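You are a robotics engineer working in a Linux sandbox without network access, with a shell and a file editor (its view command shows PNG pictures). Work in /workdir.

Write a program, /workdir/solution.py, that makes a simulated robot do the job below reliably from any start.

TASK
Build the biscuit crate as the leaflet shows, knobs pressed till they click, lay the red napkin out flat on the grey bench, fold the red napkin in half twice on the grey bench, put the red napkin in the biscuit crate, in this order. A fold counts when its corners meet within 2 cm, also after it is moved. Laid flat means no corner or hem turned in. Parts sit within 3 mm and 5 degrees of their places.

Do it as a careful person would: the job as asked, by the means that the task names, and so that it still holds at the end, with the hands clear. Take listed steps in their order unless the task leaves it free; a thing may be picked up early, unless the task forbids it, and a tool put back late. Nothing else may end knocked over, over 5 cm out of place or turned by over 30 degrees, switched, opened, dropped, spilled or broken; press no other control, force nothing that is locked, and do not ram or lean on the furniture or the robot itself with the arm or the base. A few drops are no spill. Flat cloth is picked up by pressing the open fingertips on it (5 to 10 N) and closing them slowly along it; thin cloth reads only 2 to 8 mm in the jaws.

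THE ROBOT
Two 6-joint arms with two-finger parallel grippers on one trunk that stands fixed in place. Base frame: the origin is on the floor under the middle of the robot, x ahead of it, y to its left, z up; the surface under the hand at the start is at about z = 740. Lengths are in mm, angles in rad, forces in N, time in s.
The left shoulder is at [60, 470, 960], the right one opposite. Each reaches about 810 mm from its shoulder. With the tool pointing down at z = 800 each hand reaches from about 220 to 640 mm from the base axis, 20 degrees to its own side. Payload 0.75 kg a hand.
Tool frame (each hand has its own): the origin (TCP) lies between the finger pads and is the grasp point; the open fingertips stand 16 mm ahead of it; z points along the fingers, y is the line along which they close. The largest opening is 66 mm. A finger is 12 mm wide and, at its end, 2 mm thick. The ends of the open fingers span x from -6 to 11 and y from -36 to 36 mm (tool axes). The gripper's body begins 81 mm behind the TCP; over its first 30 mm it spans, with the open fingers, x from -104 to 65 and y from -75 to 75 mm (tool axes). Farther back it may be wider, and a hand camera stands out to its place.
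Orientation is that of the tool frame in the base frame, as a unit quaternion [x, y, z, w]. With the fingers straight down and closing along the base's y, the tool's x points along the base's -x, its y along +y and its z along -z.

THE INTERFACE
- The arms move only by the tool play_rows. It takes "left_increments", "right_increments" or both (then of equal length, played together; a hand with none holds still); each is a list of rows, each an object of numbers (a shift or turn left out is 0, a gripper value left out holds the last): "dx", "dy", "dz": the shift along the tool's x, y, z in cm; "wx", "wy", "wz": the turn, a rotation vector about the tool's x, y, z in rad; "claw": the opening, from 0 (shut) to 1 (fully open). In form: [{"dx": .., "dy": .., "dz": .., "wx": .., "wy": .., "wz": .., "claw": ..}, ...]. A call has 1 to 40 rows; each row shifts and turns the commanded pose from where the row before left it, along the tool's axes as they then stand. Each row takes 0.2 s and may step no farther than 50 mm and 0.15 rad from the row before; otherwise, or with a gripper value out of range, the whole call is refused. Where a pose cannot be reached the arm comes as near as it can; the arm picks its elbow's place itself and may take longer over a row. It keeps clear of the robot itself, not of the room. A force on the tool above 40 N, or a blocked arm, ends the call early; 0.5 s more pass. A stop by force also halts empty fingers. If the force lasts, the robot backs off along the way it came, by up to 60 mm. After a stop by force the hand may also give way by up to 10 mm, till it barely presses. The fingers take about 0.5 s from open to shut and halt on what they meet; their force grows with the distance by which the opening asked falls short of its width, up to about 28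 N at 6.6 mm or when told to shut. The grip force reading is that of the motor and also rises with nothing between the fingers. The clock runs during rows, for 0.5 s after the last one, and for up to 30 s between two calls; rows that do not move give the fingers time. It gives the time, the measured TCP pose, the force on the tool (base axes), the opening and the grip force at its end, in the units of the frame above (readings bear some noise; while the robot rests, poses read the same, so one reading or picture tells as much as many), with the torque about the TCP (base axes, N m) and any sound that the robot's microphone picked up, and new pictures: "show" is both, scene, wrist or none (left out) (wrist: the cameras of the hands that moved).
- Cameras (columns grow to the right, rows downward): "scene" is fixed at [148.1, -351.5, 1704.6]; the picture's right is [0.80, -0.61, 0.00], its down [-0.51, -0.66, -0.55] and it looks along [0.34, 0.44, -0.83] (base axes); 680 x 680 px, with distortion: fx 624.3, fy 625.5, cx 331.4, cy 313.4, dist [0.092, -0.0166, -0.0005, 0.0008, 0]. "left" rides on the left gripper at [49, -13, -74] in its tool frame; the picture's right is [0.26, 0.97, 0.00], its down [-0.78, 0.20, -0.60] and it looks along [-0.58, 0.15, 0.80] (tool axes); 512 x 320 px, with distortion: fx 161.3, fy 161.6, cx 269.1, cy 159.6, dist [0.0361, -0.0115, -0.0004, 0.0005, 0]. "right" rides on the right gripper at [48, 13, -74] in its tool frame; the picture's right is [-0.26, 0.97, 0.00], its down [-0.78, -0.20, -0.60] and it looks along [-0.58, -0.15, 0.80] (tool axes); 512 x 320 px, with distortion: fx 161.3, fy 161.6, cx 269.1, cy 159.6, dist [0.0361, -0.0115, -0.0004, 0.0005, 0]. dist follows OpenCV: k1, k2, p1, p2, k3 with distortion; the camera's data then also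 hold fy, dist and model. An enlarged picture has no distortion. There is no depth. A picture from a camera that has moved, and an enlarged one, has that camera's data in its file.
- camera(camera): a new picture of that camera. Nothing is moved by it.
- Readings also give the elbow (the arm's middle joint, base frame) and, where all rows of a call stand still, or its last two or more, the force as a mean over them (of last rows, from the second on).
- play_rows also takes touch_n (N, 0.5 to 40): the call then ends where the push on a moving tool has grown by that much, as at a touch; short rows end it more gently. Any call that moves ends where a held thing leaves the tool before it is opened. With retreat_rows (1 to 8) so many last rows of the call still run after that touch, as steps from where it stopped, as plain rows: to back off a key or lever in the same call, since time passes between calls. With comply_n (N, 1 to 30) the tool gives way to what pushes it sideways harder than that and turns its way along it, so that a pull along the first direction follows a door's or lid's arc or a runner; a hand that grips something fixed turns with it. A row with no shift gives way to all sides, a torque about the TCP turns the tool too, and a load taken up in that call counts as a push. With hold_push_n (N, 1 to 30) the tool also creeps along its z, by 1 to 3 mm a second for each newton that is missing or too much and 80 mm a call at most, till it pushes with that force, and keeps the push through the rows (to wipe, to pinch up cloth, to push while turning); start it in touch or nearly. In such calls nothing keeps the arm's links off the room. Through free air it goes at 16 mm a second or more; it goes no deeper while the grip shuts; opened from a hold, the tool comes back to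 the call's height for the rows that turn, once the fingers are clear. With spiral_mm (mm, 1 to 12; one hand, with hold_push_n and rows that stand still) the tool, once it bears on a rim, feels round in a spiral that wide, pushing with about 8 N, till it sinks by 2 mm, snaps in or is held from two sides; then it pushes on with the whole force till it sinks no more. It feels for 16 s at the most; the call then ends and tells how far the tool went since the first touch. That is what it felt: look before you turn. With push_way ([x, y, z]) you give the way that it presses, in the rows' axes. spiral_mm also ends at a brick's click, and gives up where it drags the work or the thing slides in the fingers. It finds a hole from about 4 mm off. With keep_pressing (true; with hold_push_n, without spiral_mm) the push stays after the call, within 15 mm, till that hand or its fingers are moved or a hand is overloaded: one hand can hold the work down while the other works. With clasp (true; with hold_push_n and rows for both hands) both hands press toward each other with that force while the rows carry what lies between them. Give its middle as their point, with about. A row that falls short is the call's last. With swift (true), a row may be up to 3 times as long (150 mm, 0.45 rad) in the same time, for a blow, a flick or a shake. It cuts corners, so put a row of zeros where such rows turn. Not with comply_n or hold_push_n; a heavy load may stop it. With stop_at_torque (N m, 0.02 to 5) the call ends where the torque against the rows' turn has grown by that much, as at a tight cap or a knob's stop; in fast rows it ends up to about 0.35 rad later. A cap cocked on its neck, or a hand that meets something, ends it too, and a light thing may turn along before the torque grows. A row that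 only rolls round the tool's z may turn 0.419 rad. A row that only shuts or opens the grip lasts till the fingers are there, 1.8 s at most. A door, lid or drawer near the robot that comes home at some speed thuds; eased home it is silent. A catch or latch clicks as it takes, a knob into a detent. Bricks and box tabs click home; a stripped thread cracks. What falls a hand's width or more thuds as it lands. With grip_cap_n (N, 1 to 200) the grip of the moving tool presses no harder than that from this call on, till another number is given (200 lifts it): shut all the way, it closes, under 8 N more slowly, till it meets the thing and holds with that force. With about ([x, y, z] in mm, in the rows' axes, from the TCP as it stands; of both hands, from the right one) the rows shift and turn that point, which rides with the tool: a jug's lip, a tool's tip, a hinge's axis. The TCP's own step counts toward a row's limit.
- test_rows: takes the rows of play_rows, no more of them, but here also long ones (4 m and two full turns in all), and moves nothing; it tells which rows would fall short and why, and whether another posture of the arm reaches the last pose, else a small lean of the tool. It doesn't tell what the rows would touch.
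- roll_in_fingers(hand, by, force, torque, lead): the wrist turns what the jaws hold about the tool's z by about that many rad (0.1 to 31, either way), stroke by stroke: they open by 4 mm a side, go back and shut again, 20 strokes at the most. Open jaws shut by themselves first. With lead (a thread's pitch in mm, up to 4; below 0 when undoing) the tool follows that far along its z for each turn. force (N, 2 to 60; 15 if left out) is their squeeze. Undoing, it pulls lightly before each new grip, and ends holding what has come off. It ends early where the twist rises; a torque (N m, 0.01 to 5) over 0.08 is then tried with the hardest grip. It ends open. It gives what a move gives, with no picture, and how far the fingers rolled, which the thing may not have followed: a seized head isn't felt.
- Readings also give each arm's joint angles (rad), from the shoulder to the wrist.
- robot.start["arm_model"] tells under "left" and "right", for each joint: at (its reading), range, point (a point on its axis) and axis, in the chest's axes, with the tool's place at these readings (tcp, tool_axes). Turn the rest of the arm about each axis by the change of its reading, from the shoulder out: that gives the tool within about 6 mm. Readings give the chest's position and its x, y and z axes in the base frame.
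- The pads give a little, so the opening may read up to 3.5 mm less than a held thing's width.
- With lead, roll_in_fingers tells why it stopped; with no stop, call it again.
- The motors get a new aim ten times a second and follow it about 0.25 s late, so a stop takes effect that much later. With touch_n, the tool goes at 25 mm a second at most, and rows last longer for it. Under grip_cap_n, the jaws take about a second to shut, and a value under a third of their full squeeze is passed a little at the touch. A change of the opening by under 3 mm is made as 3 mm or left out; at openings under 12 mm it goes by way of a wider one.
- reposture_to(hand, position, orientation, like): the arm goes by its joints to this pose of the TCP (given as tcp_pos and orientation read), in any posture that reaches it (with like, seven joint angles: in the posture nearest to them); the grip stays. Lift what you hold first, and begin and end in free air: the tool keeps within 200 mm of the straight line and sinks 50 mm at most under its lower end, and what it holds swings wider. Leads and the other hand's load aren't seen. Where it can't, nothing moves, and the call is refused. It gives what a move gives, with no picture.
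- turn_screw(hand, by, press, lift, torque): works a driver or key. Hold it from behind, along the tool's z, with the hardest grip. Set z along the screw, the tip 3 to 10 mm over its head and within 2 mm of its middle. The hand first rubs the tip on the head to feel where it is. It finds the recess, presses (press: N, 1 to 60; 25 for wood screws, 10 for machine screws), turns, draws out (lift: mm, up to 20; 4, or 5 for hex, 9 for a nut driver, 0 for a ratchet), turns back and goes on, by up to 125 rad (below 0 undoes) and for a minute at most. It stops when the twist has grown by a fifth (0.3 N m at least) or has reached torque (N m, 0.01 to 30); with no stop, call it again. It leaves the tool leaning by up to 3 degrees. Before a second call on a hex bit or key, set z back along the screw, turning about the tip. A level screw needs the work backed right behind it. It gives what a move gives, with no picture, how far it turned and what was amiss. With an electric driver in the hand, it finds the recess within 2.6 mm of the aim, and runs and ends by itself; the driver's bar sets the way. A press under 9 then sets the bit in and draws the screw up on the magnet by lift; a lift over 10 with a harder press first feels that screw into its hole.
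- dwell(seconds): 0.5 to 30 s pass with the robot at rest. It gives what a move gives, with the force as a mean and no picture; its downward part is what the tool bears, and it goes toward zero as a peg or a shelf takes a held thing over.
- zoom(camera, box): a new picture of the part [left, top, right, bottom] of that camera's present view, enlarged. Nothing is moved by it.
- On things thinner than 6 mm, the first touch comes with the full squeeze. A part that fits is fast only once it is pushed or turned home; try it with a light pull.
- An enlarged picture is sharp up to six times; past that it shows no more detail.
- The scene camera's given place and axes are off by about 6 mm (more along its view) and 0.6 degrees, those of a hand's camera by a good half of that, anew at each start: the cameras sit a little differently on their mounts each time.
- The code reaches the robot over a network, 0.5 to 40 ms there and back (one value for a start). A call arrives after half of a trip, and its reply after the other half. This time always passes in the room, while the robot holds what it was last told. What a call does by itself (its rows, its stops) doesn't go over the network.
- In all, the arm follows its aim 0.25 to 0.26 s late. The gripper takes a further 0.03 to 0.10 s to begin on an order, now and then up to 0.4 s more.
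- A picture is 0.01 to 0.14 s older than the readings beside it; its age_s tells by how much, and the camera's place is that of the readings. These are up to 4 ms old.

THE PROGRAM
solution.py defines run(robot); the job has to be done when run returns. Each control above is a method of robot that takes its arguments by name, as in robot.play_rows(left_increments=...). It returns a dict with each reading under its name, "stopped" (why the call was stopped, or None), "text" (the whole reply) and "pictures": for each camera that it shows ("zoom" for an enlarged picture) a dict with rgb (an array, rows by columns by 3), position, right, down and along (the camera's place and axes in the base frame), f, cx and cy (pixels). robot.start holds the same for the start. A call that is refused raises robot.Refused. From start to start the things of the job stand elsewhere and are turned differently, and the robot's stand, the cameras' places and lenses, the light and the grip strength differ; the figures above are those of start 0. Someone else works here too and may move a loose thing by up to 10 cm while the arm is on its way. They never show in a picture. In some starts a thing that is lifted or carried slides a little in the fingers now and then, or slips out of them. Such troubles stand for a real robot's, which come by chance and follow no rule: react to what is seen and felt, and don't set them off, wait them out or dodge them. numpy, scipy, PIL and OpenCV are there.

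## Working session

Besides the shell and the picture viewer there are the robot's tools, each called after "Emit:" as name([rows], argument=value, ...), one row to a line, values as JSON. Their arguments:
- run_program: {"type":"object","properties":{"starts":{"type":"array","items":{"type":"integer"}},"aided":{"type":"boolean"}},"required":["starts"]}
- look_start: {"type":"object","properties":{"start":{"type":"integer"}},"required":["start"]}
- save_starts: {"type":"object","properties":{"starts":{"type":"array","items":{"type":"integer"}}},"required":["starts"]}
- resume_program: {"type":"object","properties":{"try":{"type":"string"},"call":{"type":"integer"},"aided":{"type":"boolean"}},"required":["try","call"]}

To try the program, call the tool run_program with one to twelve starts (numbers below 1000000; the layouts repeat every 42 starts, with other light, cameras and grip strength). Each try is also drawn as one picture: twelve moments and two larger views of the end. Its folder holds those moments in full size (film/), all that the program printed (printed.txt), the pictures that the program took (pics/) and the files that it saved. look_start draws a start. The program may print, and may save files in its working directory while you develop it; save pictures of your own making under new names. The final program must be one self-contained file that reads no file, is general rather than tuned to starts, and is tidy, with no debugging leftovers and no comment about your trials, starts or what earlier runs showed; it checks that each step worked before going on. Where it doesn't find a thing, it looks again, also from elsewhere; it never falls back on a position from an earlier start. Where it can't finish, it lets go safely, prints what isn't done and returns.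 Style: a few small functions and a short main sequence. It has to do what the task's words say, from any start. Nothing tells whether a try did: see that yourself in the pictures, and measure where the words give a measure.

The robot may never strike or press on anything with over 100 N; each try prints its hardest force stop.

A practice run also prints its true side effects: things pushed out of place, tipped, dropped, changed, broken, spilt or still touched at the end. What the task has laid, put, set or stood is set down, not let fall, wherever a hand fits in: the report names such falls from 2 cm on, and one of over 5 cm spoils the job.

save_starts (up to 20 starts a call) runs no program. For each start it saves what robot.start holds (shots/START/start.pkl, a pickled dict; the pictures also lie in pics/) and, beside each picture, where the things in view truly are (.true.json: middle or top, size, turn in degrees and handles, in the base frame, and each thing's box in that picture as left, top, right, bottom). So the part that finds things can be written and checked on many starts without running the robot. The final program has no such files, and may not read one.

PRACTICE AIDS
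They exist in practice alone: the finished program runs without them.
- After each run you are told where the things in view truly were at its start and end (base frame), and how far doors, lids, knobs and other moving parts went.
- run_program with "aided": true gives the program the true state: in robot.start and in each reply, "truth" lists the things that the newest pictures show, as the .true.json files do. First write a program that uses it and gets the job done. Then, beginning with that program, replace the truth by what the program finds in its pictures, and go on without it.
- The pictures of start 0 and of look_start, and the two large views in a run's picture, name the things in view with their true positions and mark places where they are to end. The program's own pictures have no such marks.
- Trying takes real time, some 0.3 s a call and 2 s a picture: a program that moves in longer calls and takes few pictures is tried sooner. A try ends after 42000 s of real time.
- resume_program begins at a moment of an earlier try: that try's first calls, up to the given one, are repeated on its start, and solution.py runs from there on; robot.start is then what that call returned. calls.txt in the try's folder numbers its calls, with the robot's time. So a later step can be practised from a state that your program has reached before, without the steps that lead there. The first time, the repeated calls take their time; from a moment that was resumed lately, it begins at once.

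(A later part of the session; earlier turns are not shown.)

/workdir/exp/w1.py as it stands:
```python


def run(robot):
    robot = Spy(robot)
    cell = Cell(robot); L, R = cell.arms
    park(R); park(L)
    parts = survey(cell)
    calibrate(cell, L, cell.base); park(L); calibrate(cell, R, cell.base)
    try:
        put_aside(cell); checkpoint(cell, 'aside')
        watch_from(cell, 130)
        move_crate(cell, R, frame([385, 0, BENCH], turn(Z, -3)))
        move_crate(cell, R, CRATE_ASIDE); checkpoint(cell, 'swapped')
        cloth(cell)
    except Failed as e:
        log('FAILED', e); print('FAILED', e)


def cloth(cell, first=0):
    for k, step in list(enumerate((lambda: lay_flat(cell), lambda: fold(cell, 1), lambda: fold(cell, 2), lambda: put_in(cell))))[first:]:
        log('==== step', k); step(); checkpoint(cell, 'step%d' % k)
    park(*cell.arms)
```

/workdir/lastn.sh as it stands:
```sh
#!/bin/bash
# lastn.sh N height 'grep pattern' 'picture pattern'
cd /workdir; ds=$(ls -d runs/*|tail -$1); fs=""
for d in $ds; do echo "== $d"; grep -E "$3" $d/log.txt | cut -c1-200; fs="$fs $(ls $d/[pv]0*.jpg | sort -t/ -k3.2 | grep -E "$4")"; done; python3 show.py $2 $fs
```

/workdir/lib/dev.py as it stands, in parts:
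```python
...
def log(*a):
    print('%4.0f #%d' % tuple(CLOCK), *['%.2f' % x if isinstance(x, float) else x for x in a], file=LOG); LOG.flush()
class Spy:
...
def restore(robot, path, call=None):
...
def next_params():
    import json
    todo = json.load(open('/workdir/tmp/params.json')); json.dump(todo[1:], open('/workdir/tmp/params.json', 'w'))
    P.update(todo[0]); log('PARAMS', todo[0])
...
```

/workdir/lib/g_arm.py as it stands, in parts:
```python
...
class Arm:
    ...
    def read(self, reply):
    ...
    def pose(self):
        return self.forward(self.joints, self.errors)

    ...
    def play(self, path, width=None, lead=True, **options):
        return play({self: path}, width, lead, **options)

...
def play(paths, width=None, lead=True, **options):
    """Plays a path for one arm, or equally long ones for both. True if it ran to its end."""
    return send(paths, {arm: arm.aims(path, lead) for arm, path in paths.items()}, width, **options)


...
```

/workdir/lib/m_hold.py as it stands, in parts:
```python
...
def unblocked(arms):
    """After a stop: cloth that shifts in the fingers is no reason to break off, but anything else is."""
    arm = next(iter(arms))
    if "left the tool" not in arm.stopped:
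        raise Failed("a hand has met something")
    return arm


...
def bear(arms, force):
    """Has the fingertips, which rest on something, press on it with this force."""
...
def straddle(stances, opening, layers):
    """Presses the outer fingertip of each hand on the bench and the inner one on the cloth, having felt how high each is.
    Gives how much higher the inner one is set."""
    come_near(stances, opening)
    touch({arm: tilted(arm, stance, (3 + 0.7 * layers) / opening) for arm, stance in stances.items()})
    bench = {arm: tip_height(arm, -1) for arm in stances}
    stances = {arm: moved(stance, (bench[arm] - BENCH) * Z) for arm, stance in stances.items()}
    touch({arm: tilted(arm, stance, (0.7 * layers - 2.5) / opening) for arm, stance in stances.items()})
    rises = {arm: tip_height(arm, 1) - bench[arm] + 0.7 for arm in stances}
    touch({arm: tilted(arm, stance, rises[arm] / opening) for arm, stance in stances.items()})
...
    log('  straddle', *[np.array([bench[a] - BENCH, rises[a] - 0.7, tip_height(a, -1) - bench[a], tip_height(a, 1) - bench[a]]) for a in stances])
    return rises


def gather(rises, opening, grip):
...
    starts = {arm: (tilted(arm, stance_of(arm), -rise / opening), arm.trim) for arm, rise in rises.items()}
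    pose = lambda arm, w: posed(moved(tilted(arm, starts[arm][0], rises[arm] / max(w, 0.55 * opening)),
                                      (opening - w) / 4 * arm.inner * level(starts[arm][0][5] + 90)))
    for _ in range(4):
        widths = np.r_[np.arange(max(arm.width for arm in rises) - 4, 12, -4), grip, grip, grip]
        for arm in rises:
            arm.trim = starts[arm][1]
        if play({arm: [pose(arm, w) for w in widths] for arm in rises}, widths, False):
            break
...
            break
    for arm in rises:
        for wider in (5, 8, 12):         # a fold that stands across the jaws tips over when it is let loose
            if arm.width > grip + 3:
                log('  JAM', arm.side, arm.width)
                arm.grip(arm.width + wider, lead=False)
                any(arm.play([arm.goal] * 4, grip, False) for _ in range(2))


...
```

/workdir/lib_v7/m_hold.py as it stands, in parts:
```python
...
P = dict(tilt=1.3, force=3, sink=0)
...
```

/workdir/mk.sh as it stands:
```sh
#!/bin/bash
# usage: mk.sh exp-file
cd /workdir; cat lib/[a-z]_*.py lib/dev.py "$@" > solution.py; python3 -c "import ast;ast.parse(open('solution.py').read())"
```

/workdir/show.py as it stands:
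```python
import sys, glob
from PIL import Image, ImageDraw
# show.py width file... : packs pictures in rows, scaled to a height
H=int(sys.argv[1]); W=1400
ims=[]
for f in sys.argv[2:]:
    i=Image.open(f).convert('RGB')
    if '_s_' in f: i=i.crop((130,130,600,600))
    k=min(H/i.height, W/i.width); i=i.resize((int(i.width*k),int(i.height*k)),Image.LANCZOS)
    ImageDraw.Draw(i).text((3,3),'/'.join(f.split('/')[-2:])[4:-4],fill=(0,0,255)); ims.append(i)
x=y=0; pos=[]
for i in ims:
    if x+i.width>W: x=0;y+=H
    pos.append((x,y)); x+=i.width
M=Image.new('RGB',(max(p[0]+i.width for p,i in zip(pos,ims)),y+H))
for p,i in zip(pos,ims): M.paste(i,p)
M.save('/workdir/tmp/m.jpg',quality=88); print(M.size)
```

```bash
cd /workdir && cat > sub.py <<'EOF'
def sub(p, *pairs):
    p = p if '/' in p else '/workdir/lib/' + p; s = open(p).read()
    for a, b in pairs:
        assert s.count(a) == 1, (p, a, s.count(a))
        s = s.replace(a, b)
    open(p, 'w').write(s)
EOF
cat > lg.sh <<'EOF'
#!/bin/bash
# lg.sh dir 'exclude regex'
grep -vE "cal |plan|edges|errors|CHECKP${2:+|$2}" $1/log.txt | sed 's/play_rows stopped in//; s/; the commanded.*//; s/(the readings are from after the stop)//; s/np.float64//g; s/np.int64//g; s/array//g; s/\(\.[0-9]\)[0-9]\{4,\}/\1/g' | cut -c1-160
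EOF
chmod +x lg.sh; python3 - <<'EOF'
from sub import sub
sub('m_hold.py',
('bear(stances, 8)','bear(stances, 6)'),
('''    """Shuts each hand so that its inner finger stays where it is and the outer one sweeps the bench."""''',
 '''    """Shuts each hand, keeping the inner finger on the cloth and the outer one, which goes most of the way, on the bench."""'''),
('(opening - w) / 2 * arm.inner','(opening - w) / 4 * arm.inner'),
('''        if play({arm: [pose(arm, w) for w in widths] for arm in rises}, widths, False):
            break
        unblocked(rises)
''','''        if play({arm: [pose(arm, w) for w in widths] for arm in rises}, widths, False):
            break
        if "force" in arm.stopped:
            play({arm: [arm.goal] * 4 for arm in rises}, grip, False)
            break
'''))
EOF
cat > exp/w2.py <<'EOF'


def run(robot):
    robot = Spy(robot); next_params()
    cell = restore(robot, '/workdir/runs/' + P['from']); L, R = cell.arms
    try:
        cloth(cell, P.get('first', 0))
    except Failed as e:
        log('FAILED', e); print('FAILED', e)
EOF
./mk.sh exp/w1.py exp/w2.py; echo '[{"from":"084_start1/swapped.pkl"}]' > tmp/params.json
```

```text
(no output)
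```

Emit:
resume_program(try="084_start1", call=211, aided=true)

```text
start 1: the program ran to its end; ended at 1520 s after 514 calls; force stops 1, the hardest at 50 N; side effects: none; picture: runs/085_start1/film.png
truly, at the start (base frame, mm): crate base middle [428.0, 26.0, 779.0], turned -88.0 degrees; green fir side middle [484.0, 419.0, 773.0], turned 4.0 degrees; red star side middle [487.0, 384.0, 773.0], turned 4.0 degrees; cream arched side middle [490.0, 350.0, 784.0], turned 4.0 degrees; green fir side middle [492.0, 315.0, 773.0], turned 4.0 degrees; handle rail middle [478.0, 500.0, 781.0], turned 4.0 degrees; handle rail middle [482.0, 457.0, 781.0], turned 4.0 degrees; red corner knob middle [303.0, 522.0, 751.0], turned 95.0 degrees; red corner knob middle [303.0, 435.0, 759.0], turned 140.0 degrees; red corner knob middle [284.0, 374.0, 751.0], turned 58.0 degrees; red corner knob middle [369.0, 271.0, 752.0], turned -51.0 degrees; red napkin middle [483.0, -229.0, 757.0], its own corners [[441.0, -255.0, 740.0], [388.0, -229.0, 757.0], [434.0, -199.0, 771.0], [572.0, -304.0, 741.0]], 25% lying open; grey bench top [645.0, 30.0, 740.0], turned 90.0 degrees; biscuit crate top [428.0, 26.0, 749.0], turned -88.0 degrees; crate parts board middle [461.0, 403.0, 750.0], turned -86.0 degrees
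truly, at the end (base frame, mm): crate base middle [386.0, -423.0, 779.0], turned -94.0 degrees; green fir side middle [484.0, 419.0, 773.0], turned 4.0 degrees; red star side middle [487.0, 384.0, 773.0], turned 4.0 degrees; cream arched side middle [490.0, 350.0, 784.0], turned 4.0 degrees; green fir side middle [492.0, 315.0, 773.0], turned 4.0 degrees; handle rail middle [478.0, 500.0, 781.0], turned 4.0 degrees; handle rail middle [482.0, 457.0, 781.0], turned 4.0 degrees; red corner knob middle [303.0, 522.0, 751.0], turned 95.0 degrees; red corner knob middle [303.0, 435.0, 759.0], turned 140.0 degrees; red corner knob middle [284.0, 374.0, 751.0], turned 58.0 degrees; red corner knob middle [369.0, 271.0, 752.0], turned -51.0 degrees; red napkin middle [480.0, 61.0, 747.0], its own corners [[365.0, -130.0, 763.0], [459.0, 54.0, 752.0], [634.0, 209.0, 741.0], [488.0, 46.0, 740.0]], 49% lying open; grey bench top [645.0, 30.0, 740.0], turned 90.0 degrees; biscuit crate top [386.0, -423.0, 749.0], turned -94.0 degrees; biscuit crate leaflet middle [792.0, 115.0, 873.0], turned -90.0 degrees; crate parts board middle [461.0, 403.0, 750.0], turned -86.0 degrees
FAILED the napkin is not laid flat
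```

```bash
cd /workdir; ./lg.sh $(ls -d runs/*|tail -1) | head -120; ./lastn.sh 1 250 'xxx' 'v0'
```

```text
   0 #0 PARAMS {'from': '084_start1/swapped.pkl'}
   0 #211 ==== step 0
 221 #215    NAP round [[753, -318, 741], [562, -413, 744], [655, -437, 796], [661, -329, 741]] 0.21 808.00
 221 #215    squares 4 area 0.18
 221 #215 CORNERS [(0.2, ([ 694., -499.]), 64, (3))]
 221 #215 take best 3.16 right (([ 562.1, -409.2,  741. ]), -9.0)
 241 #224   straddle [-2.1  1.1 -0.2  1.5]
 244 #225    STOP  row 13 (right hand): the held thing left the tool
 247 #227   SCOOPED 37.98 [2.3] [2.3] [1.6]
 278 #233    NAP kite [[484, -7, 742], [577, -216, 873], [498, -41, 743], [368, 69, 741]] 0.38 882.00
 281 #236 runs [(99.0), 130]
 281 #236 take best 1.71 left (([476.6,  13.5, 741. ]), -120.0)
 305 #245   straddle [ 1.5  1.5 -0.   2.2]
 308 #246    STOP  row 9 (left hand): the held thing left the tool
 311 #248   SCOOPED 35.20 [2.9] [2.9] [3.5]
 344 #254    NAP tri [[594, 132, 776], [600, -138, 769], [510, 67, 751], [499, 150, 747]] 0.33 785.00
 349 #259 apex [456.4 134.  741. ] []
 349 #259 take best 5.57 left (([456.4, 134. , 741. ]), 0)
 369 #268   straddle [-1.1  1.7 -0.2  2.4]
 371 #269    STOP  row 9 (left hand): the held thing left the tool
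 373 #270    STOP  row 3 (left hand): the held thing left the tool
 376 #272   SCOOPED 33.11 [2.3] [2.3] [2.3]
 390 #276    NAP hang2 [[712, 80, 911], [653, -145, 1055], [687, -57, 776], [637, 191, 960]] 0.20 1068.00
 406 #284    NAP round [[461, 80, 746], [316, -171, 747], [578, -30, 741], [352, 196, 741]] 0.54 778.00
 406 #284    squares 30 area 0.54
 406 #284 CORNERS [(0.09, ([577., -20.]), 132, (0)), (0.16, ([350., 206.]), -132, (1)), (0.17, ([ 318., -180.]), 12, (0))]
 406 #284 take best 1.71 left (([333.1, 186.7, 741. ]), -42.0)
 428 #293   straddle [-1.4  1.4  0.1  2.5]
 430 #294    STOP  row 8 (left hand): the force on the tool passed its limit at 50 N 
 433 #296   SCOOPED 33.52 [2.3] [2.3] [1.3]
 461 #302    NAP kite [[456, 54, 744], [421, -60, 752], [557, 39, 742], [600, 192, 852]] 0.25 869.00
 464 #305 runs []
 464 #305 take best inf None None
 470 #308 runs []
 470 #308 take best inf None None
 485 #315    NAP round [[457, 53, 744], [424, -58, 750], [557, 38, 741], [534, 221, 781]] 0.28 788.00
 485 #315    squares 13 area 0.30
 485 #315 CORNERS [(0.17, ([404., -54.]), 24, (0))]
 485 #315 take best 2.11 right (([428.3, -42.9, 741. ]), 113.9)
 506 #324   straddle [-1.2  1.4 -0.5  1.9]
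 511 #326   SCOOPED 37.39 [4.0] [2.3] [4.6]
 529 #331    NAP kite [[537, -95, 746], [581, -214, 882], [409, -82, 747], [379, 72, 760]] 0.35 882.00
 532 #334 runs [(111.9), (6.3)]
 532 #334 take best 2.01 left (([441.9, -12.2, 741. ]), 41.9)
 556 #343   straddle [ 1.1  1.3 -0.2  1.7]
 560 #345    STOP  row 3 (left hand): the held thing left the tool
 562 #346   SCOOPED 34.31 [2.1] [2.1] [20.0]
 569 #348    STOP  row 24 (right hand): the held thing left the tool
 578 #350    STOP  row 18 (left hand): the held thing left the tool
 592 #353    NAP tri [[485, 47, 741], [591, -152, 789], [451, 43, 742], [541, 64, 753]] 0.31 796.00
 598 #358 apex [442.6  32.  741. ] [(0.09, ([434.,  47.]))]
 598 #358 take best 0.95 left (([442.5,  22.3, 741. ]), 17.9)
 620 #367   straddle [ 1.2  1.5 -0.3  1.9]
 622 #368    STOP  row 9 (left hand): the held thing left the tool
 623 #369   JAM left 8.20
 628 #372    STOP  row 5 (left hand): the held thing left the tool
 629 #373   SCOOPED 35.86 [2.9] [1.9] [25.7]
 637 #376    NAP hang2 [[679, -172, 780], [644, -152, 1072], [636, 132, 1069], [696, 126, 769]] 0.12 1072.00
 653 #384    NAP round [[600, -169, 744], [294, -162, 753], [284, 131, 760], [589, 147, 759]] 0.86 764.00
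 653 #384    squares 56 area 0.92
 653 #384 CORNERS [(0.12, ([590., 162.]), -176, (3)), (0.18, ([ 598., -164.]), 88, (2)), (0.19, ([ 278., -151.]), 0, (0)), (0.2, ([278., 150.]), -84, (0))]
 653 #384 take hem -0.86 [(([281.2, 124.6, 741. ]), 5.9), (([ 278.5, -125. ,  741. ]), 0.0)]
 678 #396   straddle [-1.5  1.2  0.1  2.2] [-1.4  1.1 -0.4  1.8]
 681 #397   JAM right 12.20
 684 #399   JAM right 12.40
 687 #401   JAM right 12.40
 692 #404    STOP  row 4 (left hand): the held thing left the tool
 693 #405   SCOOPED 30.00 [2.7, 11.8] [1.7, 12.0] [26.2, 25.1]
 700 #408    NAP hang2 [[667, -138, 748], [650, -165, 1042], [644, 154, 1058], [689, 114, 779]] 0.11 1068.00
 716 #416    NAP round [[630, -150, 744], [321, -167, 741], [307, 149, 762], [531, 147, 758]] 0.82 767.00
 716 #416    squares 46 area 0.87
 716 #416 CORNERS [(0.14, ([529., 164.]), -148, (3)), (0.17, ([295., 162.]), -96, (0)), (0.18, ([ 631., -144.]), 96, (2))]
 716 #416 take hem inf [(([542.8, 142. , 741. ]), -148.0), (([ 628.3, -117.6,  741. ]), -174.0)]
 716 #416 take best 1.06 left (([507. , 150.2, 741. ]), -58.0)
 740 #425   straddle [0.2 1.5 0.  2.1]
 743 #426    STOP  row 12 (left hand): the held thing left the tool
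 746 #428   SCOOPED 33.44 [2.1] [2.1] [1.5]
 773 #434    NAP kite [[451, 34, 745], [410, -110, 748], [447, 98, 741], [583, 193, 882]] 0.45 882.00
 776 #437 runs [(81.9), 130]
 776 #437 take best 1.15 right (([369.9,  30.2, 741. ]), 7.9)
 797 #446   straddle [-0.1  0.8 -0.4  1.2]
 802 #448   SCOOPED 36.21 [2.1] [2.3] [1.6]
 835 #454    NAP tri [[352, 11, 741], [542, -95, 758], [536, -98, 754], [593, 136, 793]] 0.53 793.00
 842 #459 apex [345.5  23.  741. ] [(0.15, ([337.,  22.]))]
 842 #459 take best 1.04 right (([351.5,  -0.1, 741. ]), 33.9)
 863 #468   straddle [-0.6  1.  -0.4  1. ]
 867 #469    STOP  row 13 (right hand): the held thing left the tool
 870 #471   SCOOPED 37.05 [2.7] [2.3] [1.4]
 884 #475    NAP hang2 [[637, -123, 1052], [640, -159, 800], [693, -14, 846], [658, 142, 1068]] 0.12 1072.00
 900 #483    NAP round [[281, -146, 741], [559, -174, 741], [559, 13, 747], [327, 118, 761]] 0.66 775.00
 900 #483    squares 37 area 0.70
 900 #483 CORNERS [(0.16, ([290., 122.]), -72, (0)), (0.19, ([571.,  83.]), 172, (1))]
 900 #483 take hem inf None
 900 #483 take best 1.67 left (([298.5,  97.3, 741. ]), 17.9)
 922 #492   straddle [-1.2  1.4 -0.   2.3]
 927 #494   SCOOPED 33.10 [3.6] [3.4] [7.7]
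 956 #500    NAP kite [[532, 93, 741], [500, -43, 741], [607, 70, 741], [586, 167, 867]] 0.26 887.00
 959 #503 runs []
 959 #503 take best inf None None
 966 #506 runs []
 966 #506 take best inf None None
 985 #513    NAP round [[533, 94, 741], [502, -38, 741], [608, 70, 741], [598, 241, 797]] 0.28 797.00
 985 #513    squares 13 area 0.32
 985 #513 CORNERS [(0.14, ([610.,  78.]), 104, (0)), (0.19, ([529., -34.]), 72, (0))]
 985 #513 take best 3.79 left (([587.5, 280.9, 741. ]), -54.0)
1006 #522   straddle [ 0.9  1.3 -0.   1.7]
1009 #523   JAM left 7.30
1017 #525   JAM left 7.10
1024 #527   JAM left 7.80
1029 #530   SCOOPED 35.24 [3.1] [2.9] [5.3]
1052 #534    STOP  row 11 (left hand): the held thing left the tool
1058 #536    NAP kite [[548, 96, 767], [617, 29, 749], [469, 134, 741], [554, 219, 899]] 0.19 899.00
1061 #539 runs []
1061 #539 take best inf None None
1066 #542 runs []
1066 #542 take best inf None None
1081 #549    NAP round [[564, 105, 758], [619, 29, 748], [457, 150, 752], [585, 284, 741]] 0.25 790.00
1081 #549    squares 13 area 0.28
1081 #549 CORNERS [(0.11, ([444., 162.]), -88, (0)), (0.15, ([542., 296.]), -96, (0)), (0.18, ([596., 296.]), -176, (3)), (0.2, ([638.,  53.]), 108, (0))]
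1081 #549 take best 0.65 left (([469.5, 163.4, 741. ]), -88.0)
== runs/085_start1
(1250, 2000)
```

View /workdir/tmp/m.jpg

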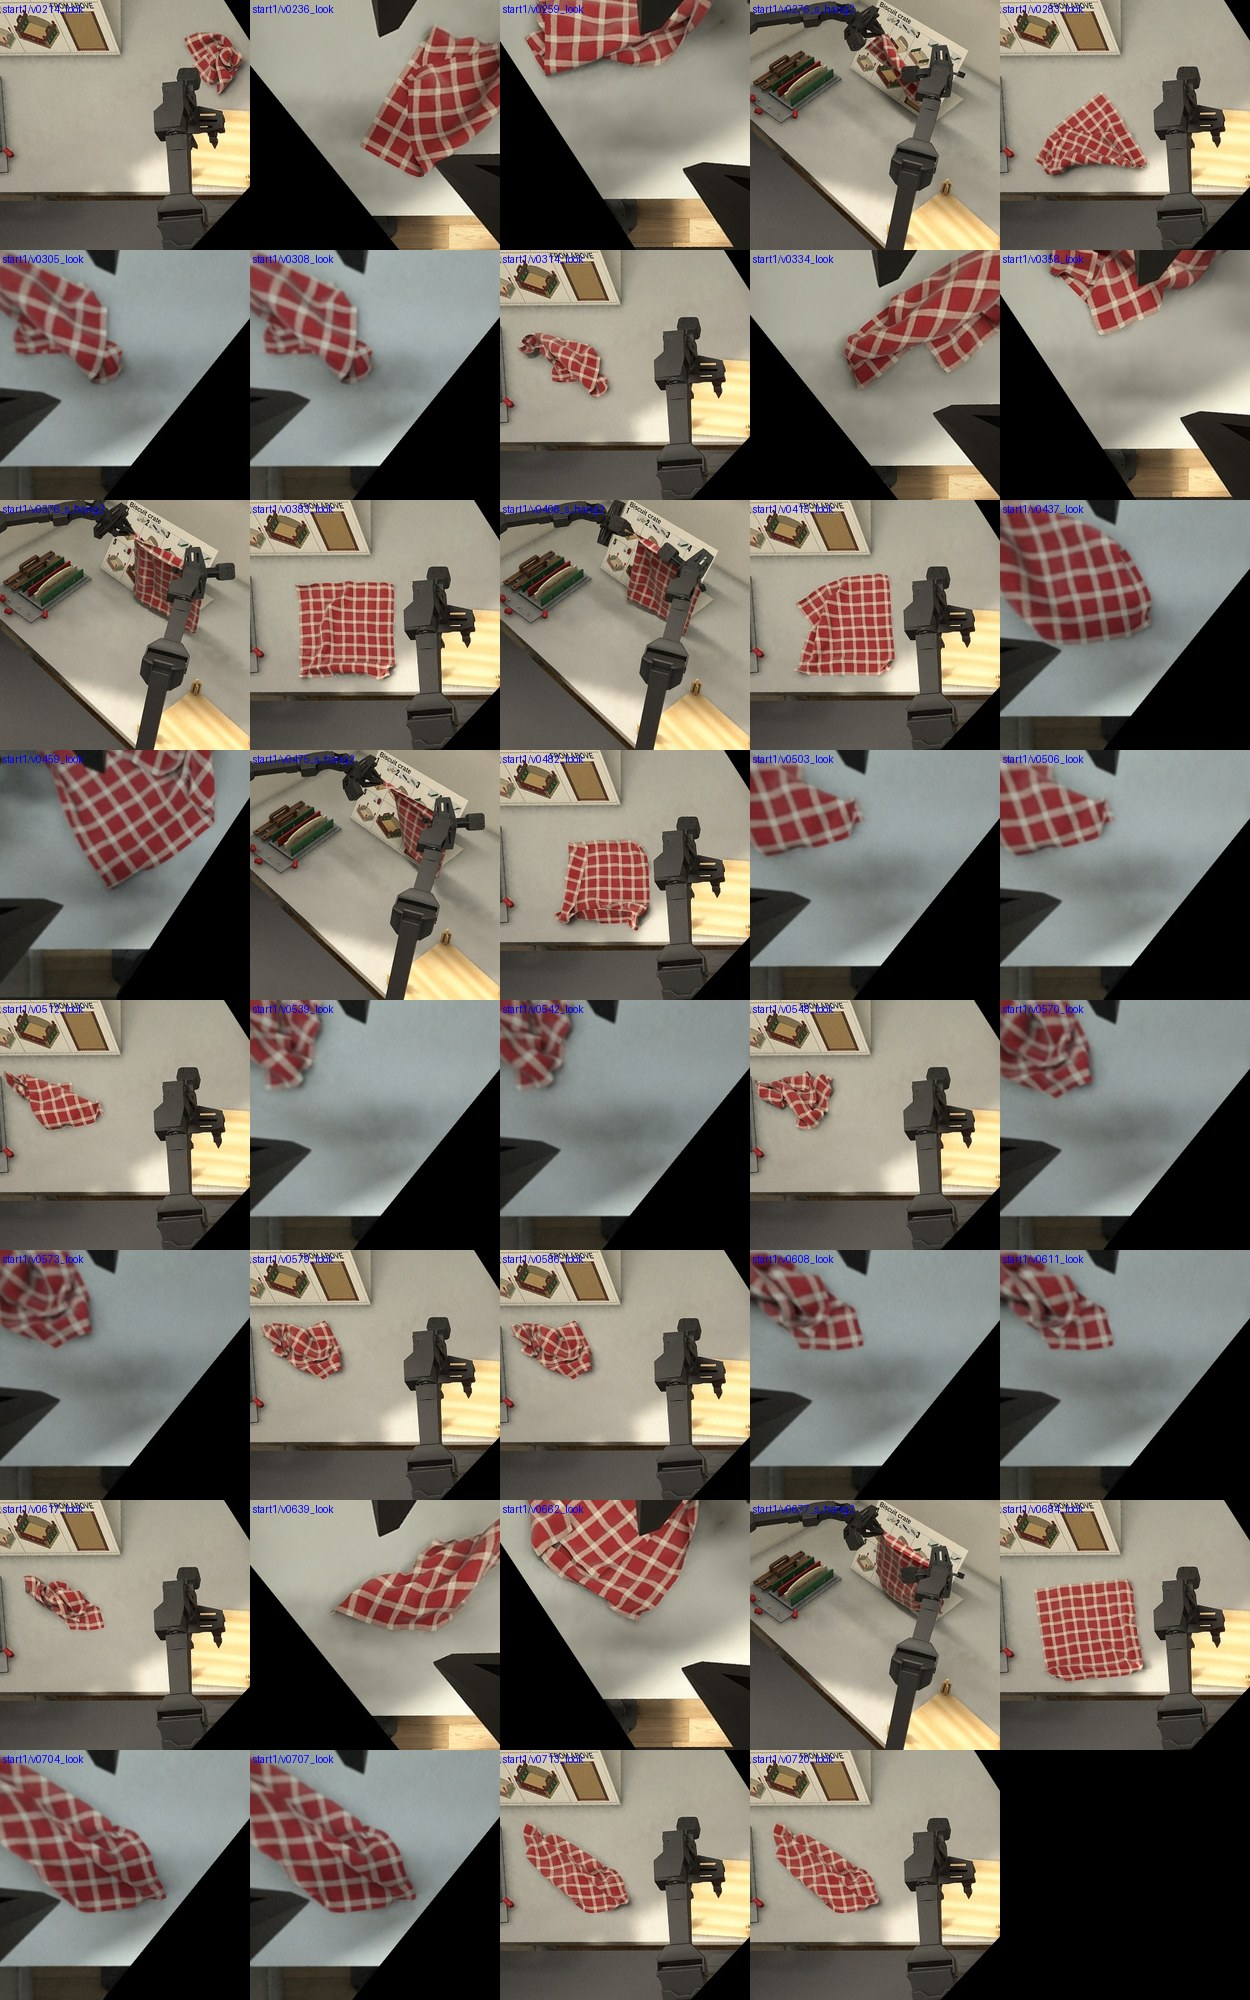

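```bash
cd /workdir; wc -l lib/*.py exp/w1.py exp/w2.py exp/e9.py; cat lib/a_geom.py lib/g_arm.py lib/h_cell.py
```

```text
    80 lib/a_geom.py
    38 lib/base0.py
    83 lib/c_eye.py
    65 lib/d_shape.py
   104 lib/dev.py
   178 lib/e_fit.py
    35 lib/f_parts.py
   235 lib/g_arm.py
    80 lib/h_cell.py
    28 lib/i_find.py
   209 lib/j_crate.py
   298 lib/k_knobs.py
   162 lib/l_napkin.py
   227 lib/m_hold.py
   172 lib/n_flat.py
   108 lib/o_fold.py
    22 exp/w1.py
     9 exp/w2.py
    18 exp/e9.py
  2151 total
import itertools

import cv2
import numpy as np
from scipy import ndimage
from scipy.linalg import block_diag
from scipy.optimize import least_squares
from scipy.spatial import ConvexHull
from scipy.spatial.transform import Rotation

BENCH = 740.0          # height of the bench top
TIP = 16.0             # the fingertips stand this far ahead of the TCP
OPENING = 66.0
X, Y, Z = np.eye(3)


class Failed(Exception):
    """A step did not work."""


# ---------------------------------------------------------------- geometry

def unit(v):
    v = np.asarray(v, float)
    return v / (np.linalg.norm(v, axis=-1, keepdims=True) + 1e-12)


def rotation(vector):
    return cv2.Rodrigues(np.asarray(vector, float))[0]


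def turn(axis, degrees):
    return rotation(unit(axis) * np.radians(degrees))


def frame(p=(0, 0, 0), R=None):
    T = np.eye(4)
    T[:3, 3] = p
    if R is not None:
        T[:3, :3] = R
    return T


def inv(T):
    return frame(-T[:3, :3].T @ T[:3, 3], T[:3, :3].T)


def apply(T, points):
    return np.asarray(points, float) @ T[:3, :3].T + T[:3, 3]


def shifted(T, by):
    return frame(T[:3, 3] + by, T[:3, :3])


def nudged(T, step):
    """T shifted by step[:3] and turned about its own origin by step[3:], both in base axes."""
    return frame(T[:3, 3] + step[:3], rotation(step[3:]) @ T[:3, :3])


def gap(A, B):
    """The step with which nudged() takes A to B."""
    return np.r_[B[:3, 3] - A[:3, 3], Rotation.from_matrix(B[:3, :3] @ A[:3, :3].T).as_rotvec()]


def heading(v):
    return float(np.degrees(np.arctan2(v[1], v[0])))


def wrap(degrees, period=360.0):
    return (degrees + period / 2) % period - period / 2


def level(degrees):
    return turn(Z, degrees)[:, 0]


def pointing_down(yaw=0.0, lean=0.0, toward=0.0):
    """Tool axes with the fingers down, turned by yaw, then leaning so that they point toward a heading."""
    return turn(np.cross(level(toward), Z), lean) @ turn(Z, yaw) @ np.diag([-1.0, 1.0, -1.0])


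# ---------------------------------------------------------------- arms

UPPER, FOREARM, HAND, ELBOW_OFFSET = 305.85, 300.0, 199.8, 0.196
FLANGE = np.array([[0.0, 0, 1], [0, 1, 0], [-1, 0, 0]])
LIMITS = np.array([[-2.9, 2.9], [-1.7, 1.19], [0.5, 2.9], [-2.9, 2.9], [-1.65, 2.05], [-2.9, 2.9]])
EASY = np.array([0, 0, 0, 0, 1.0, 0])
STIFFNESS = np.array([200, 200, 200, 60, 60, 60]) * 1e3      # N mm / rad
HAND_BOXES = (((-26, 26), (-79, 79), (-98, -70)), ((20, 69), (-35, 35), (-95, -64)),      # the hand's body in tool axes, with a margin
              ((-122, -22), (-28, 28), (-140, -88)), ((-45, 45), (-45, 45), (-250, -98)))
HAND_CORNERS = np.vstack([block(*box) for box in HAND_BOXES])


def links(q):
    """Elbow, wrist and tool pose at the joint angles q, from the shoulder."""
    waist = rotation(q[0] * Z)
    fore = waist @ rotation((q[1] + q[2] - np.pi / 2) * Y) @ rotation(q[3] * X)
    R = fore @ rotation(q[4] * Y) @ rotation(q[5] * X) @ FLANGE
    elbow = UPPER * waist @ [np.sin(q[1] + ELBOW_OFFSET), 0, np.cos(q[1] + ELBOW_OFFSET)]
    wrist = elbow + FOREARM * fore[:, 0]
    return elbow, wrist, frame(wrist + HAND * R[:, 2], R)


def angles(T, near):
    """Joint angles for a tool pose (from the shoulder), the wrist's as near as can be to `near`."""
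    w = T[:3, 3] - HAND * T[:3, 2]
    span = np.linalg.norm(w)
    bend = np.arccos(np.clip((span ** 2 - UPPER ** 2 - FOREARM ** 2) / (2 * UPPER * FOREARM), -1, 1))
    q = [np.arctan2(w[1], w[0]),
         np.arccos(w[2] / span) - np.arctan2(FOREARM * np.sin(bend), UPPER + FOREARM * np.cos(bend)) - ELBOW_OFFSET,
         bend + ELBOW_OFFSET]
    rest = (rotation(q[0] * Z) @ rotation((q[1] + q[2] - np.pi / 2) * Y)).T @ T[:3, :3] @ FLANGE.T
    a, b, c = np.arctan2(rest[1, 0], -rest[2, 0]), np.arccos(np.clip(rest[0, 0], -1, 1)), np.arctan2(rest[0, 1], rest[0, 2])
    wrists = [near[3:] + wrap(np.array(v) - near[3:], 2 * np.pi) for v in ((a, b, c), (a + np.pi, -b, c + np.pi))]
    return np.r_[q, min(wrists, key=lambda v: np.abs(v - near[3:]) @ [1, 1, 0.3])]


def lags(q):
    """How far friction and weight hold each joint back while its reading rises, and while it falls."""
    lifting = 0.65 + 0.004 * np.hypot(*links(q)[1][:2])
    return np.radians([[-0.12, 0.25, 0.0, -0.15, -0.25, -0.15], [0.12, lifting, 0.7, 0.15, 0.25, 0.15]])


def line(start, *stops, step=25.0):
    """Poses along straight lines from the start through the stops."""
    path = [start]
    for T in stops:
        A, d = path[-1], gap(path[-1], T)
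        n = int(np.ceil(max(np.linalg.norm(d[:3]) / step, np.linalg.norm(d[3:]) / min(0.1, step / 150), 0.5)))
        path += [nudged(A, d * (i + 1) / n) for i in range(n)]
    return path[1:]


class Arm:
    """One arm. pose is where the tool truly is, goal where it was last sent, aim what the motors were told for that."""

    def __init__(self, robot, side):
        self.robot, self.side, self.camera = robot, side, Camera(robot, side)
        self.signs = np.array([-1, 1, 1, -1, 1, -1]) if side == "left" else np.ones(6)
        self.shoulder = np.add(robot.start["chest position"], robot.start["arm_model"][side]["point"][1])
        self.errors = np.zeros(15)       # of the joints' zeros, of the shoulder's place, and of the camera's mount
        self.sightings, self.clicks = [], 0
        self.read(robot.start)
        self.goal, self.q, self.aim, self.way = self.pose, self.joints, self.told(self.joints), np.ones(6)
        self.at, self.trim = self.joints, np.zeros(6)
        self.inner = 1                   # which finger, by the tool's y, is on the side of the cloth that the hand holds
        self.wall = 618.0                # the room's left wall lies beyond this
        self.mount = inv(self.aim) @ self.camera.first.eye

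    def read(self, reply):
        get = lambda name: np.array(reply[f"{self.side}_{name}"], float)
        told = frame(get("tcp_pos") - self.shoulder, Rotation.from_quat(get("orientation")).as_matrix())
        self.joints = angles(told, np.delete(get("joint angles"), 2) * self.signs)
        self.width, self.force = float(get("width")), get("wrist_force")
        self.stopped = reply["stopped"]
        self.clicks += any(line.startswith("heard") and ("snap" in line or "click" in line) for line in reply["text"].splitlines())
        self.torque = get("torque"); self.squeeze = float(get("grasp_force"))

    @property
    def pose(self):
        return self.forward(self.joints, self.errors)

    def told(self, q):
        return shifted(links(q)[2], self.shoulder)

    def forward(self, q, errors):
        return shifted(links(q + errors[:6])[2], self.shoulder + errors[6:9])

    def posture(self, T, near=EASY):
        """The joint readings at which the tool truly is at T; None where it is out of reach."""
        q = angles(shifted(T, -self.shoulder - self.errors[6:9]), near) - self.errors[:6]
        clear = (HAND_CORNERS @ T[1, :3]).max() + T[1, 3] < self.wall
        return q if clear and np.all(q > LIMITS[:, 0]) and np.all(q < LIMITS[:, 1]) else None

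    def postures(self, path, q):
        """The joint readings along a path that begins next to q; None where the arm cannot follow it."""
        found = [q]
        for T in path:
            found.append(self.posture(T, found[-1]))
            if found[-1] is None or np.abs(found[-1] - found[-2]).max() > 0.6:
                return None
        return found[1:]

    # the camera on the hand

    def joints_of(self, picture):
        return angles(shifted(picture.eye @ inv(self.mount), -self.shoulder), self.joints)

    def eye(self, q, errors=None):
        errors = self.errors if errors is None else errors
        return self.forward(q, errors) @ nudged(self.mount, errors[9:])

    def learn(self, q, eye):
        """Takes in where the camera was found to be at these joint readings, and works out the arm's errors anew."""
        noise = eye.doubt + np.diag(np.repeat([0.3, 0.001], 3)) ** 2
        self.sightings.append((q, eye.T, np.linalg.cholesky(np.linalg.inv(noise)).T))
        usual = np.r_[np.radians([1, 0.7, 0.7, 3, 3, 3]), 5, 5, 3, 4, 4, 4, np.radians([0.35] * 3)]
        misses = lambda x: np.concatenate([x] + [w @ gap(self.eye(q, x * usual), T) for q, T, w in self.sightings])
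        self.errors = least_squares(misses, self.errors / usual, loss="soft_l1", f_scale=3).x * usual

    # moving

    def aim_for(self, q, lead=True):
        """What to tell the motors for these readings."""
        if lead:
            moves = np.abs(q - self.at) > 0.0015
            self.way, self.at = np.where(moves, np.sign(q - self.at), self.way), np.where(moves, q, self.at)
        self.q = q
        return self.told(q - np.where(self.way > 0, *lags(q)) + self.trim)

    def aims(self, path, lead):
        postures = self.postures(path, self.q)
        if postures is None:
            raise Failed(f"the {self.side} arm cannot reach {path[-1][:3, 3].round()}")
        return [self.aim] + [self.aim_for(q, lead) for q in postures]

    def took(self, reply, path, aims, exact):
        """Notes a reply. After a stop, or a push that the robot made by itself, the aim is about where the tool is."""
        self.read(reply)
        self.goal, self.aim = path[-1], aims[-1]
        if self.stopped or not exact:
            self.goal, self.q, self.aim, self.trim = self.pose, self.joints, self.told(self.joints - lags(self.joints).mean(0)), np.zeros(6)
        self.at = np.where(np.abs(self.joints - self.at) > 0.009, self.joints, self.at)

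    def play(self, path, width=None, lead=True, **options):
        return play({self: path}, width, lead, **options)

    def move(self, *stops, step=25.0, rest=0, **options):
        path = line(self.goal, *stops, step=step)
        return self.play(path + path[-1:] * rest, **options)

    def grip(self, width, rows=3, **options):
        self.play([self.goal] * rows, width, **options)

    def settle(self):
        """Reads the arm anew, and from now on allows for what its joints have fallen short by."""
        self.read(self.robot.dwell(seconds=0.5))
        self.trim += 0.5 * np.clip(self.q - self.joints, -0.008, 0.008)

    def relax(self, rows=2):
        """Stops pushing on whatever the tool touches."""
        self.play(line(self.goal, self.pose, step=6) + [self.pose] * rows, lead=False)

    def leaning(self, force):
        """The aim at which the tool, which rests on something, pushes on it with this force."""
        slopes = np.array([gap(links(self.q)[2], links(self.q + 1e-4 * d)[2])[:3] / 1e-4 for d in np.eye(6)])
        self.trim = slopes @ force / STIFFNESS
        return self.aim_for(self.q, False)

    def lean_on(self, force):
        aims = [self.aim] + line(self.aim, self.leaning(force), step=2.5)
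        return send({self: [self.goal]}, {self: aims + aims[-1:]})

    def rise(self, height, **options):
        self.move(shifted(self.goal, max(height - self.goal[2, 3], 0) * Z), **options)

    def off_wall(self, T, q):
        """A pose next to T with room for the hand to turn, and its posture; None if T has that room."""
        short = max(T[1, 3], (T[:3, 3] - HAND * T[:3, 2])[1]) + 135 - self.wall
        postures = self.postures(line(T, shifted(T, -short * Y)), q) if short > 0 else None
        return postures and (shifted(T, -short * Y), postures[-1])

    def swing(self, T, q=None):
        """Goes to T by the joints, through free air."""
        q = self.posture(T) if q is None else q
        if q is None:
            raise Failed(f"the {self.side} arm cannot reach {T[:3, 3].round()}")
        leaving, coming = self.off_wall(self.goal, self.q), self.off_wall(T, q)
        if leaving:
            self.move(leaving[0])
        self.reposture(*(coming or (T, q)))
        if coming:
            self.move(T)

    def reposture(self, T, q, splits=2):
        """One move by the joints, or several where the robot finds no way at once."""
        self.trim = np.zeros(6)
        aim = self.aim_for(q)
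        try:
            self.took(self.robot.reposture_to(
                hand=self.side, position=aim[:3, 3].tolist(), orientation=Rotation.from_matrix(aim[:3, :3]).as_quat().tolist(),
                like=np.insert(q * self.signs, 2, 0).tolist()), [T], [aim], True)
        except self.robot.Refused:
            log('   REFUSED swing', self.side, self.joints, q)
            if not splits:
                raise Failed(f"the {self.side} arm finds no way to {T[:3, 3].round()}")
            self.at, middle = self.joints, (self.joints + q) / 2 - [0, 0.12, 0, 0, 0, 0]
            self.reposture(self.forward(middle, self.errors), middle, splits - 1)
            self.reposture(T, q, splits - 1)


def play(paths, width=None, lead=True, **options):
    """Plays a path for one arm, or equally long ones for both. True if it ran to its end."""
    return send(paths, {arm: arm.aims(path, lead) for arm, path in paths.items()}, width, **options)


def send(paths, aims, width=None, **options):
    count = len(next(iter(aims.values()))) - 1
    rows = {arm: [] for arm in paths}
    for i, opening in enumerate(np.broadcast_to(width, count)):
        steps = {arm: gap(poses[i], poses[i + 1]) for arm, poses in aims.items()}
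        parts = int(max(max(np.linalg.norm(d[:3]) / 48, np.linalg.norm(d[3:]) / 0.145) for d in steps.values())) + 1
        for (arm, d), k in itertools.product(steps.items(), range(parts)):
            axes = nudged(aims[arm][i], d * k / parts)[:3, :3]
            row = dict(zip(("dx", "dy", "dz", "wx", "wy", "wz"), (np.r_[d[:3] @ axes / 10, d[3:] @ axes] / parts).tolist()))
            rows[arm].append(row if opening is None else dict(row, claw=float(opening) / OPENING))
    first = next(iter(paths))
    for i in range(0, len(rows[first]), 40):
        reply = first.robot.play_rows(**{arm.side + "_increments": rows[arm][i:i + 40] for arm in paths}, **options)
        if reply["stopped"]:
            break
    for arm, path in paths.items():
        arm.took(reply, path, aims[arm], "hold_push_n" not in options)
    return not reply["stopped"]


# ---------------------------------------------------------------- looking

CLOSE = (3, 1.5, 0.8, 0.6)               # how far (mm) the rounds of a fit look for an edge
NEAR = (8, 5) + CLOSE
FAR = (30, 20, 12) + NEAR


class Cell:
    """The robot, and what is known of the things on the bench."""

    def __init__(self, robot):
        self.robot = robot
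        self.arms = self.left, self.right = Arm(robot, "left"), Arm(robot, "right")
        self.scene = Camera(robot, "scene")
        self.scene_eye = self.scene.first.eye
        self.things, self.base, self.rack = [], None, None
        self.watcher = self.right        # the arm whose camera is on the crate
        self.chance = np.random.default_rng(0)     # varies the way of a renewed attempt
        self.built = {}                  # the parts on the base, each with its place in the base's frame

    def place_crate(self, T):
        self.base.T = T
        for part, place in self.built.items():
            part.T = T @ place

    def views(self, regions, arms=(), scene=True, trust=1.0):
        """Enlarged pictures of each region (a set of points), each with a Guess of its camera."""
        views = []
        if scene:
            eye = Guess(self.scene_eye, None, 0.3 * trust, 0.02 * trust)
            views += [(self.scene.shoot(self.scene.box_round(points, eye.T)), eye) for points in regions]
        for arm in arms:
            pictures = [arm.camera.shoot(arm.camera.box_round(points, arm.eye(arm.joints))) for points in regions]
            eye = Guess(arm.eye(arm.joints_of(pictures[len(pictures) // 2])), None, trust, 0.15 * trust)
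            views += [(picture, eye) for picture in pictures]
        return views

    def fit(self, views, things, reaches=NEAR):
        fit(views, things, [t for t in self.things if t not in things], reaches)


def aimed(arm, target, distance, bearing, elevation, roll=0.0, off=25.0):
    """The tool pose from which the hand's camera sees the target clear of the fingers."""
    sight = -(np.cos(np.radians(elevation)) * level(bearing) + np.sin(np.radians(elevation)) * Z)
    right = unit(np.cross(Z, sight))
    axes = np.column_stack([right, np.cross(sight, right), sight]) @ turn(Z, roll) @ turn(X, -off)
    return frame(target - distance * sight, axes) @ inv(arm.mount)


def park(*arms):
    for arm in arms:
        T = frame([250, 470 if arm.side == "left" else -450, 1020], pointing_down())
        if not np.allclose(arm.goal, T):
            arm.swing(T)


def calibrate(cell, arm, base):
    """Finds the errors of an arm's readings by looking at the crate's base from several sides."""
    side = 1 if arm.side == "left" else -1
    for distance, turned, elevation, roll in ((300, 0, 55, 0), (260, 35, 65, 50), (300, -30, 45, -40), (240, 20, 80, -50),
                                              (360, 30, 40, 10), (260, -15, 60, 60), (330, 0, 70, 0)):
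        target = base.T[:3, 3] + 30 * Z
        T = aimed(arm, target, distance, heading(arm.shoulder - target) + side * turned, elevation, side * roll)
        if arm.posture(T) is None:
            continue
        arm.swing(T)
        arm.grip(OPENING, 1)
        base.expect(base.T)
        picture = arm.camera.shoot()
        eye = Guess(arm.eye(arm.joints_of(picture)), None, 10, 4)
        cell.fit([(picture, eye)], [base], (30,) + FAR)
        pictures = [arm.camera.shoot(arm.camera.box_round(apply(base.T, block(xs, ys, [0, 80])), eye.T, 0))
                    for xs in ((-140, -40), (40, 140)) for ys in ((-140, -40), (40, 140))]
        cell.fit([(picture, eye) for picture in pictures], [base], CLOSE)
        log('cal', arm.side, base.matched, base.seen, gap(eye.prior, eye.T)[:3], np.degrees(gap(eye.prior, eye.T)[3:]))
        if base.share > 0.45:
            arm.learn(arm.joints_of(pictures[2]), eye)
    log('errors', np.degrees(arm.errors[:6]), arm.errors[6:12])
```

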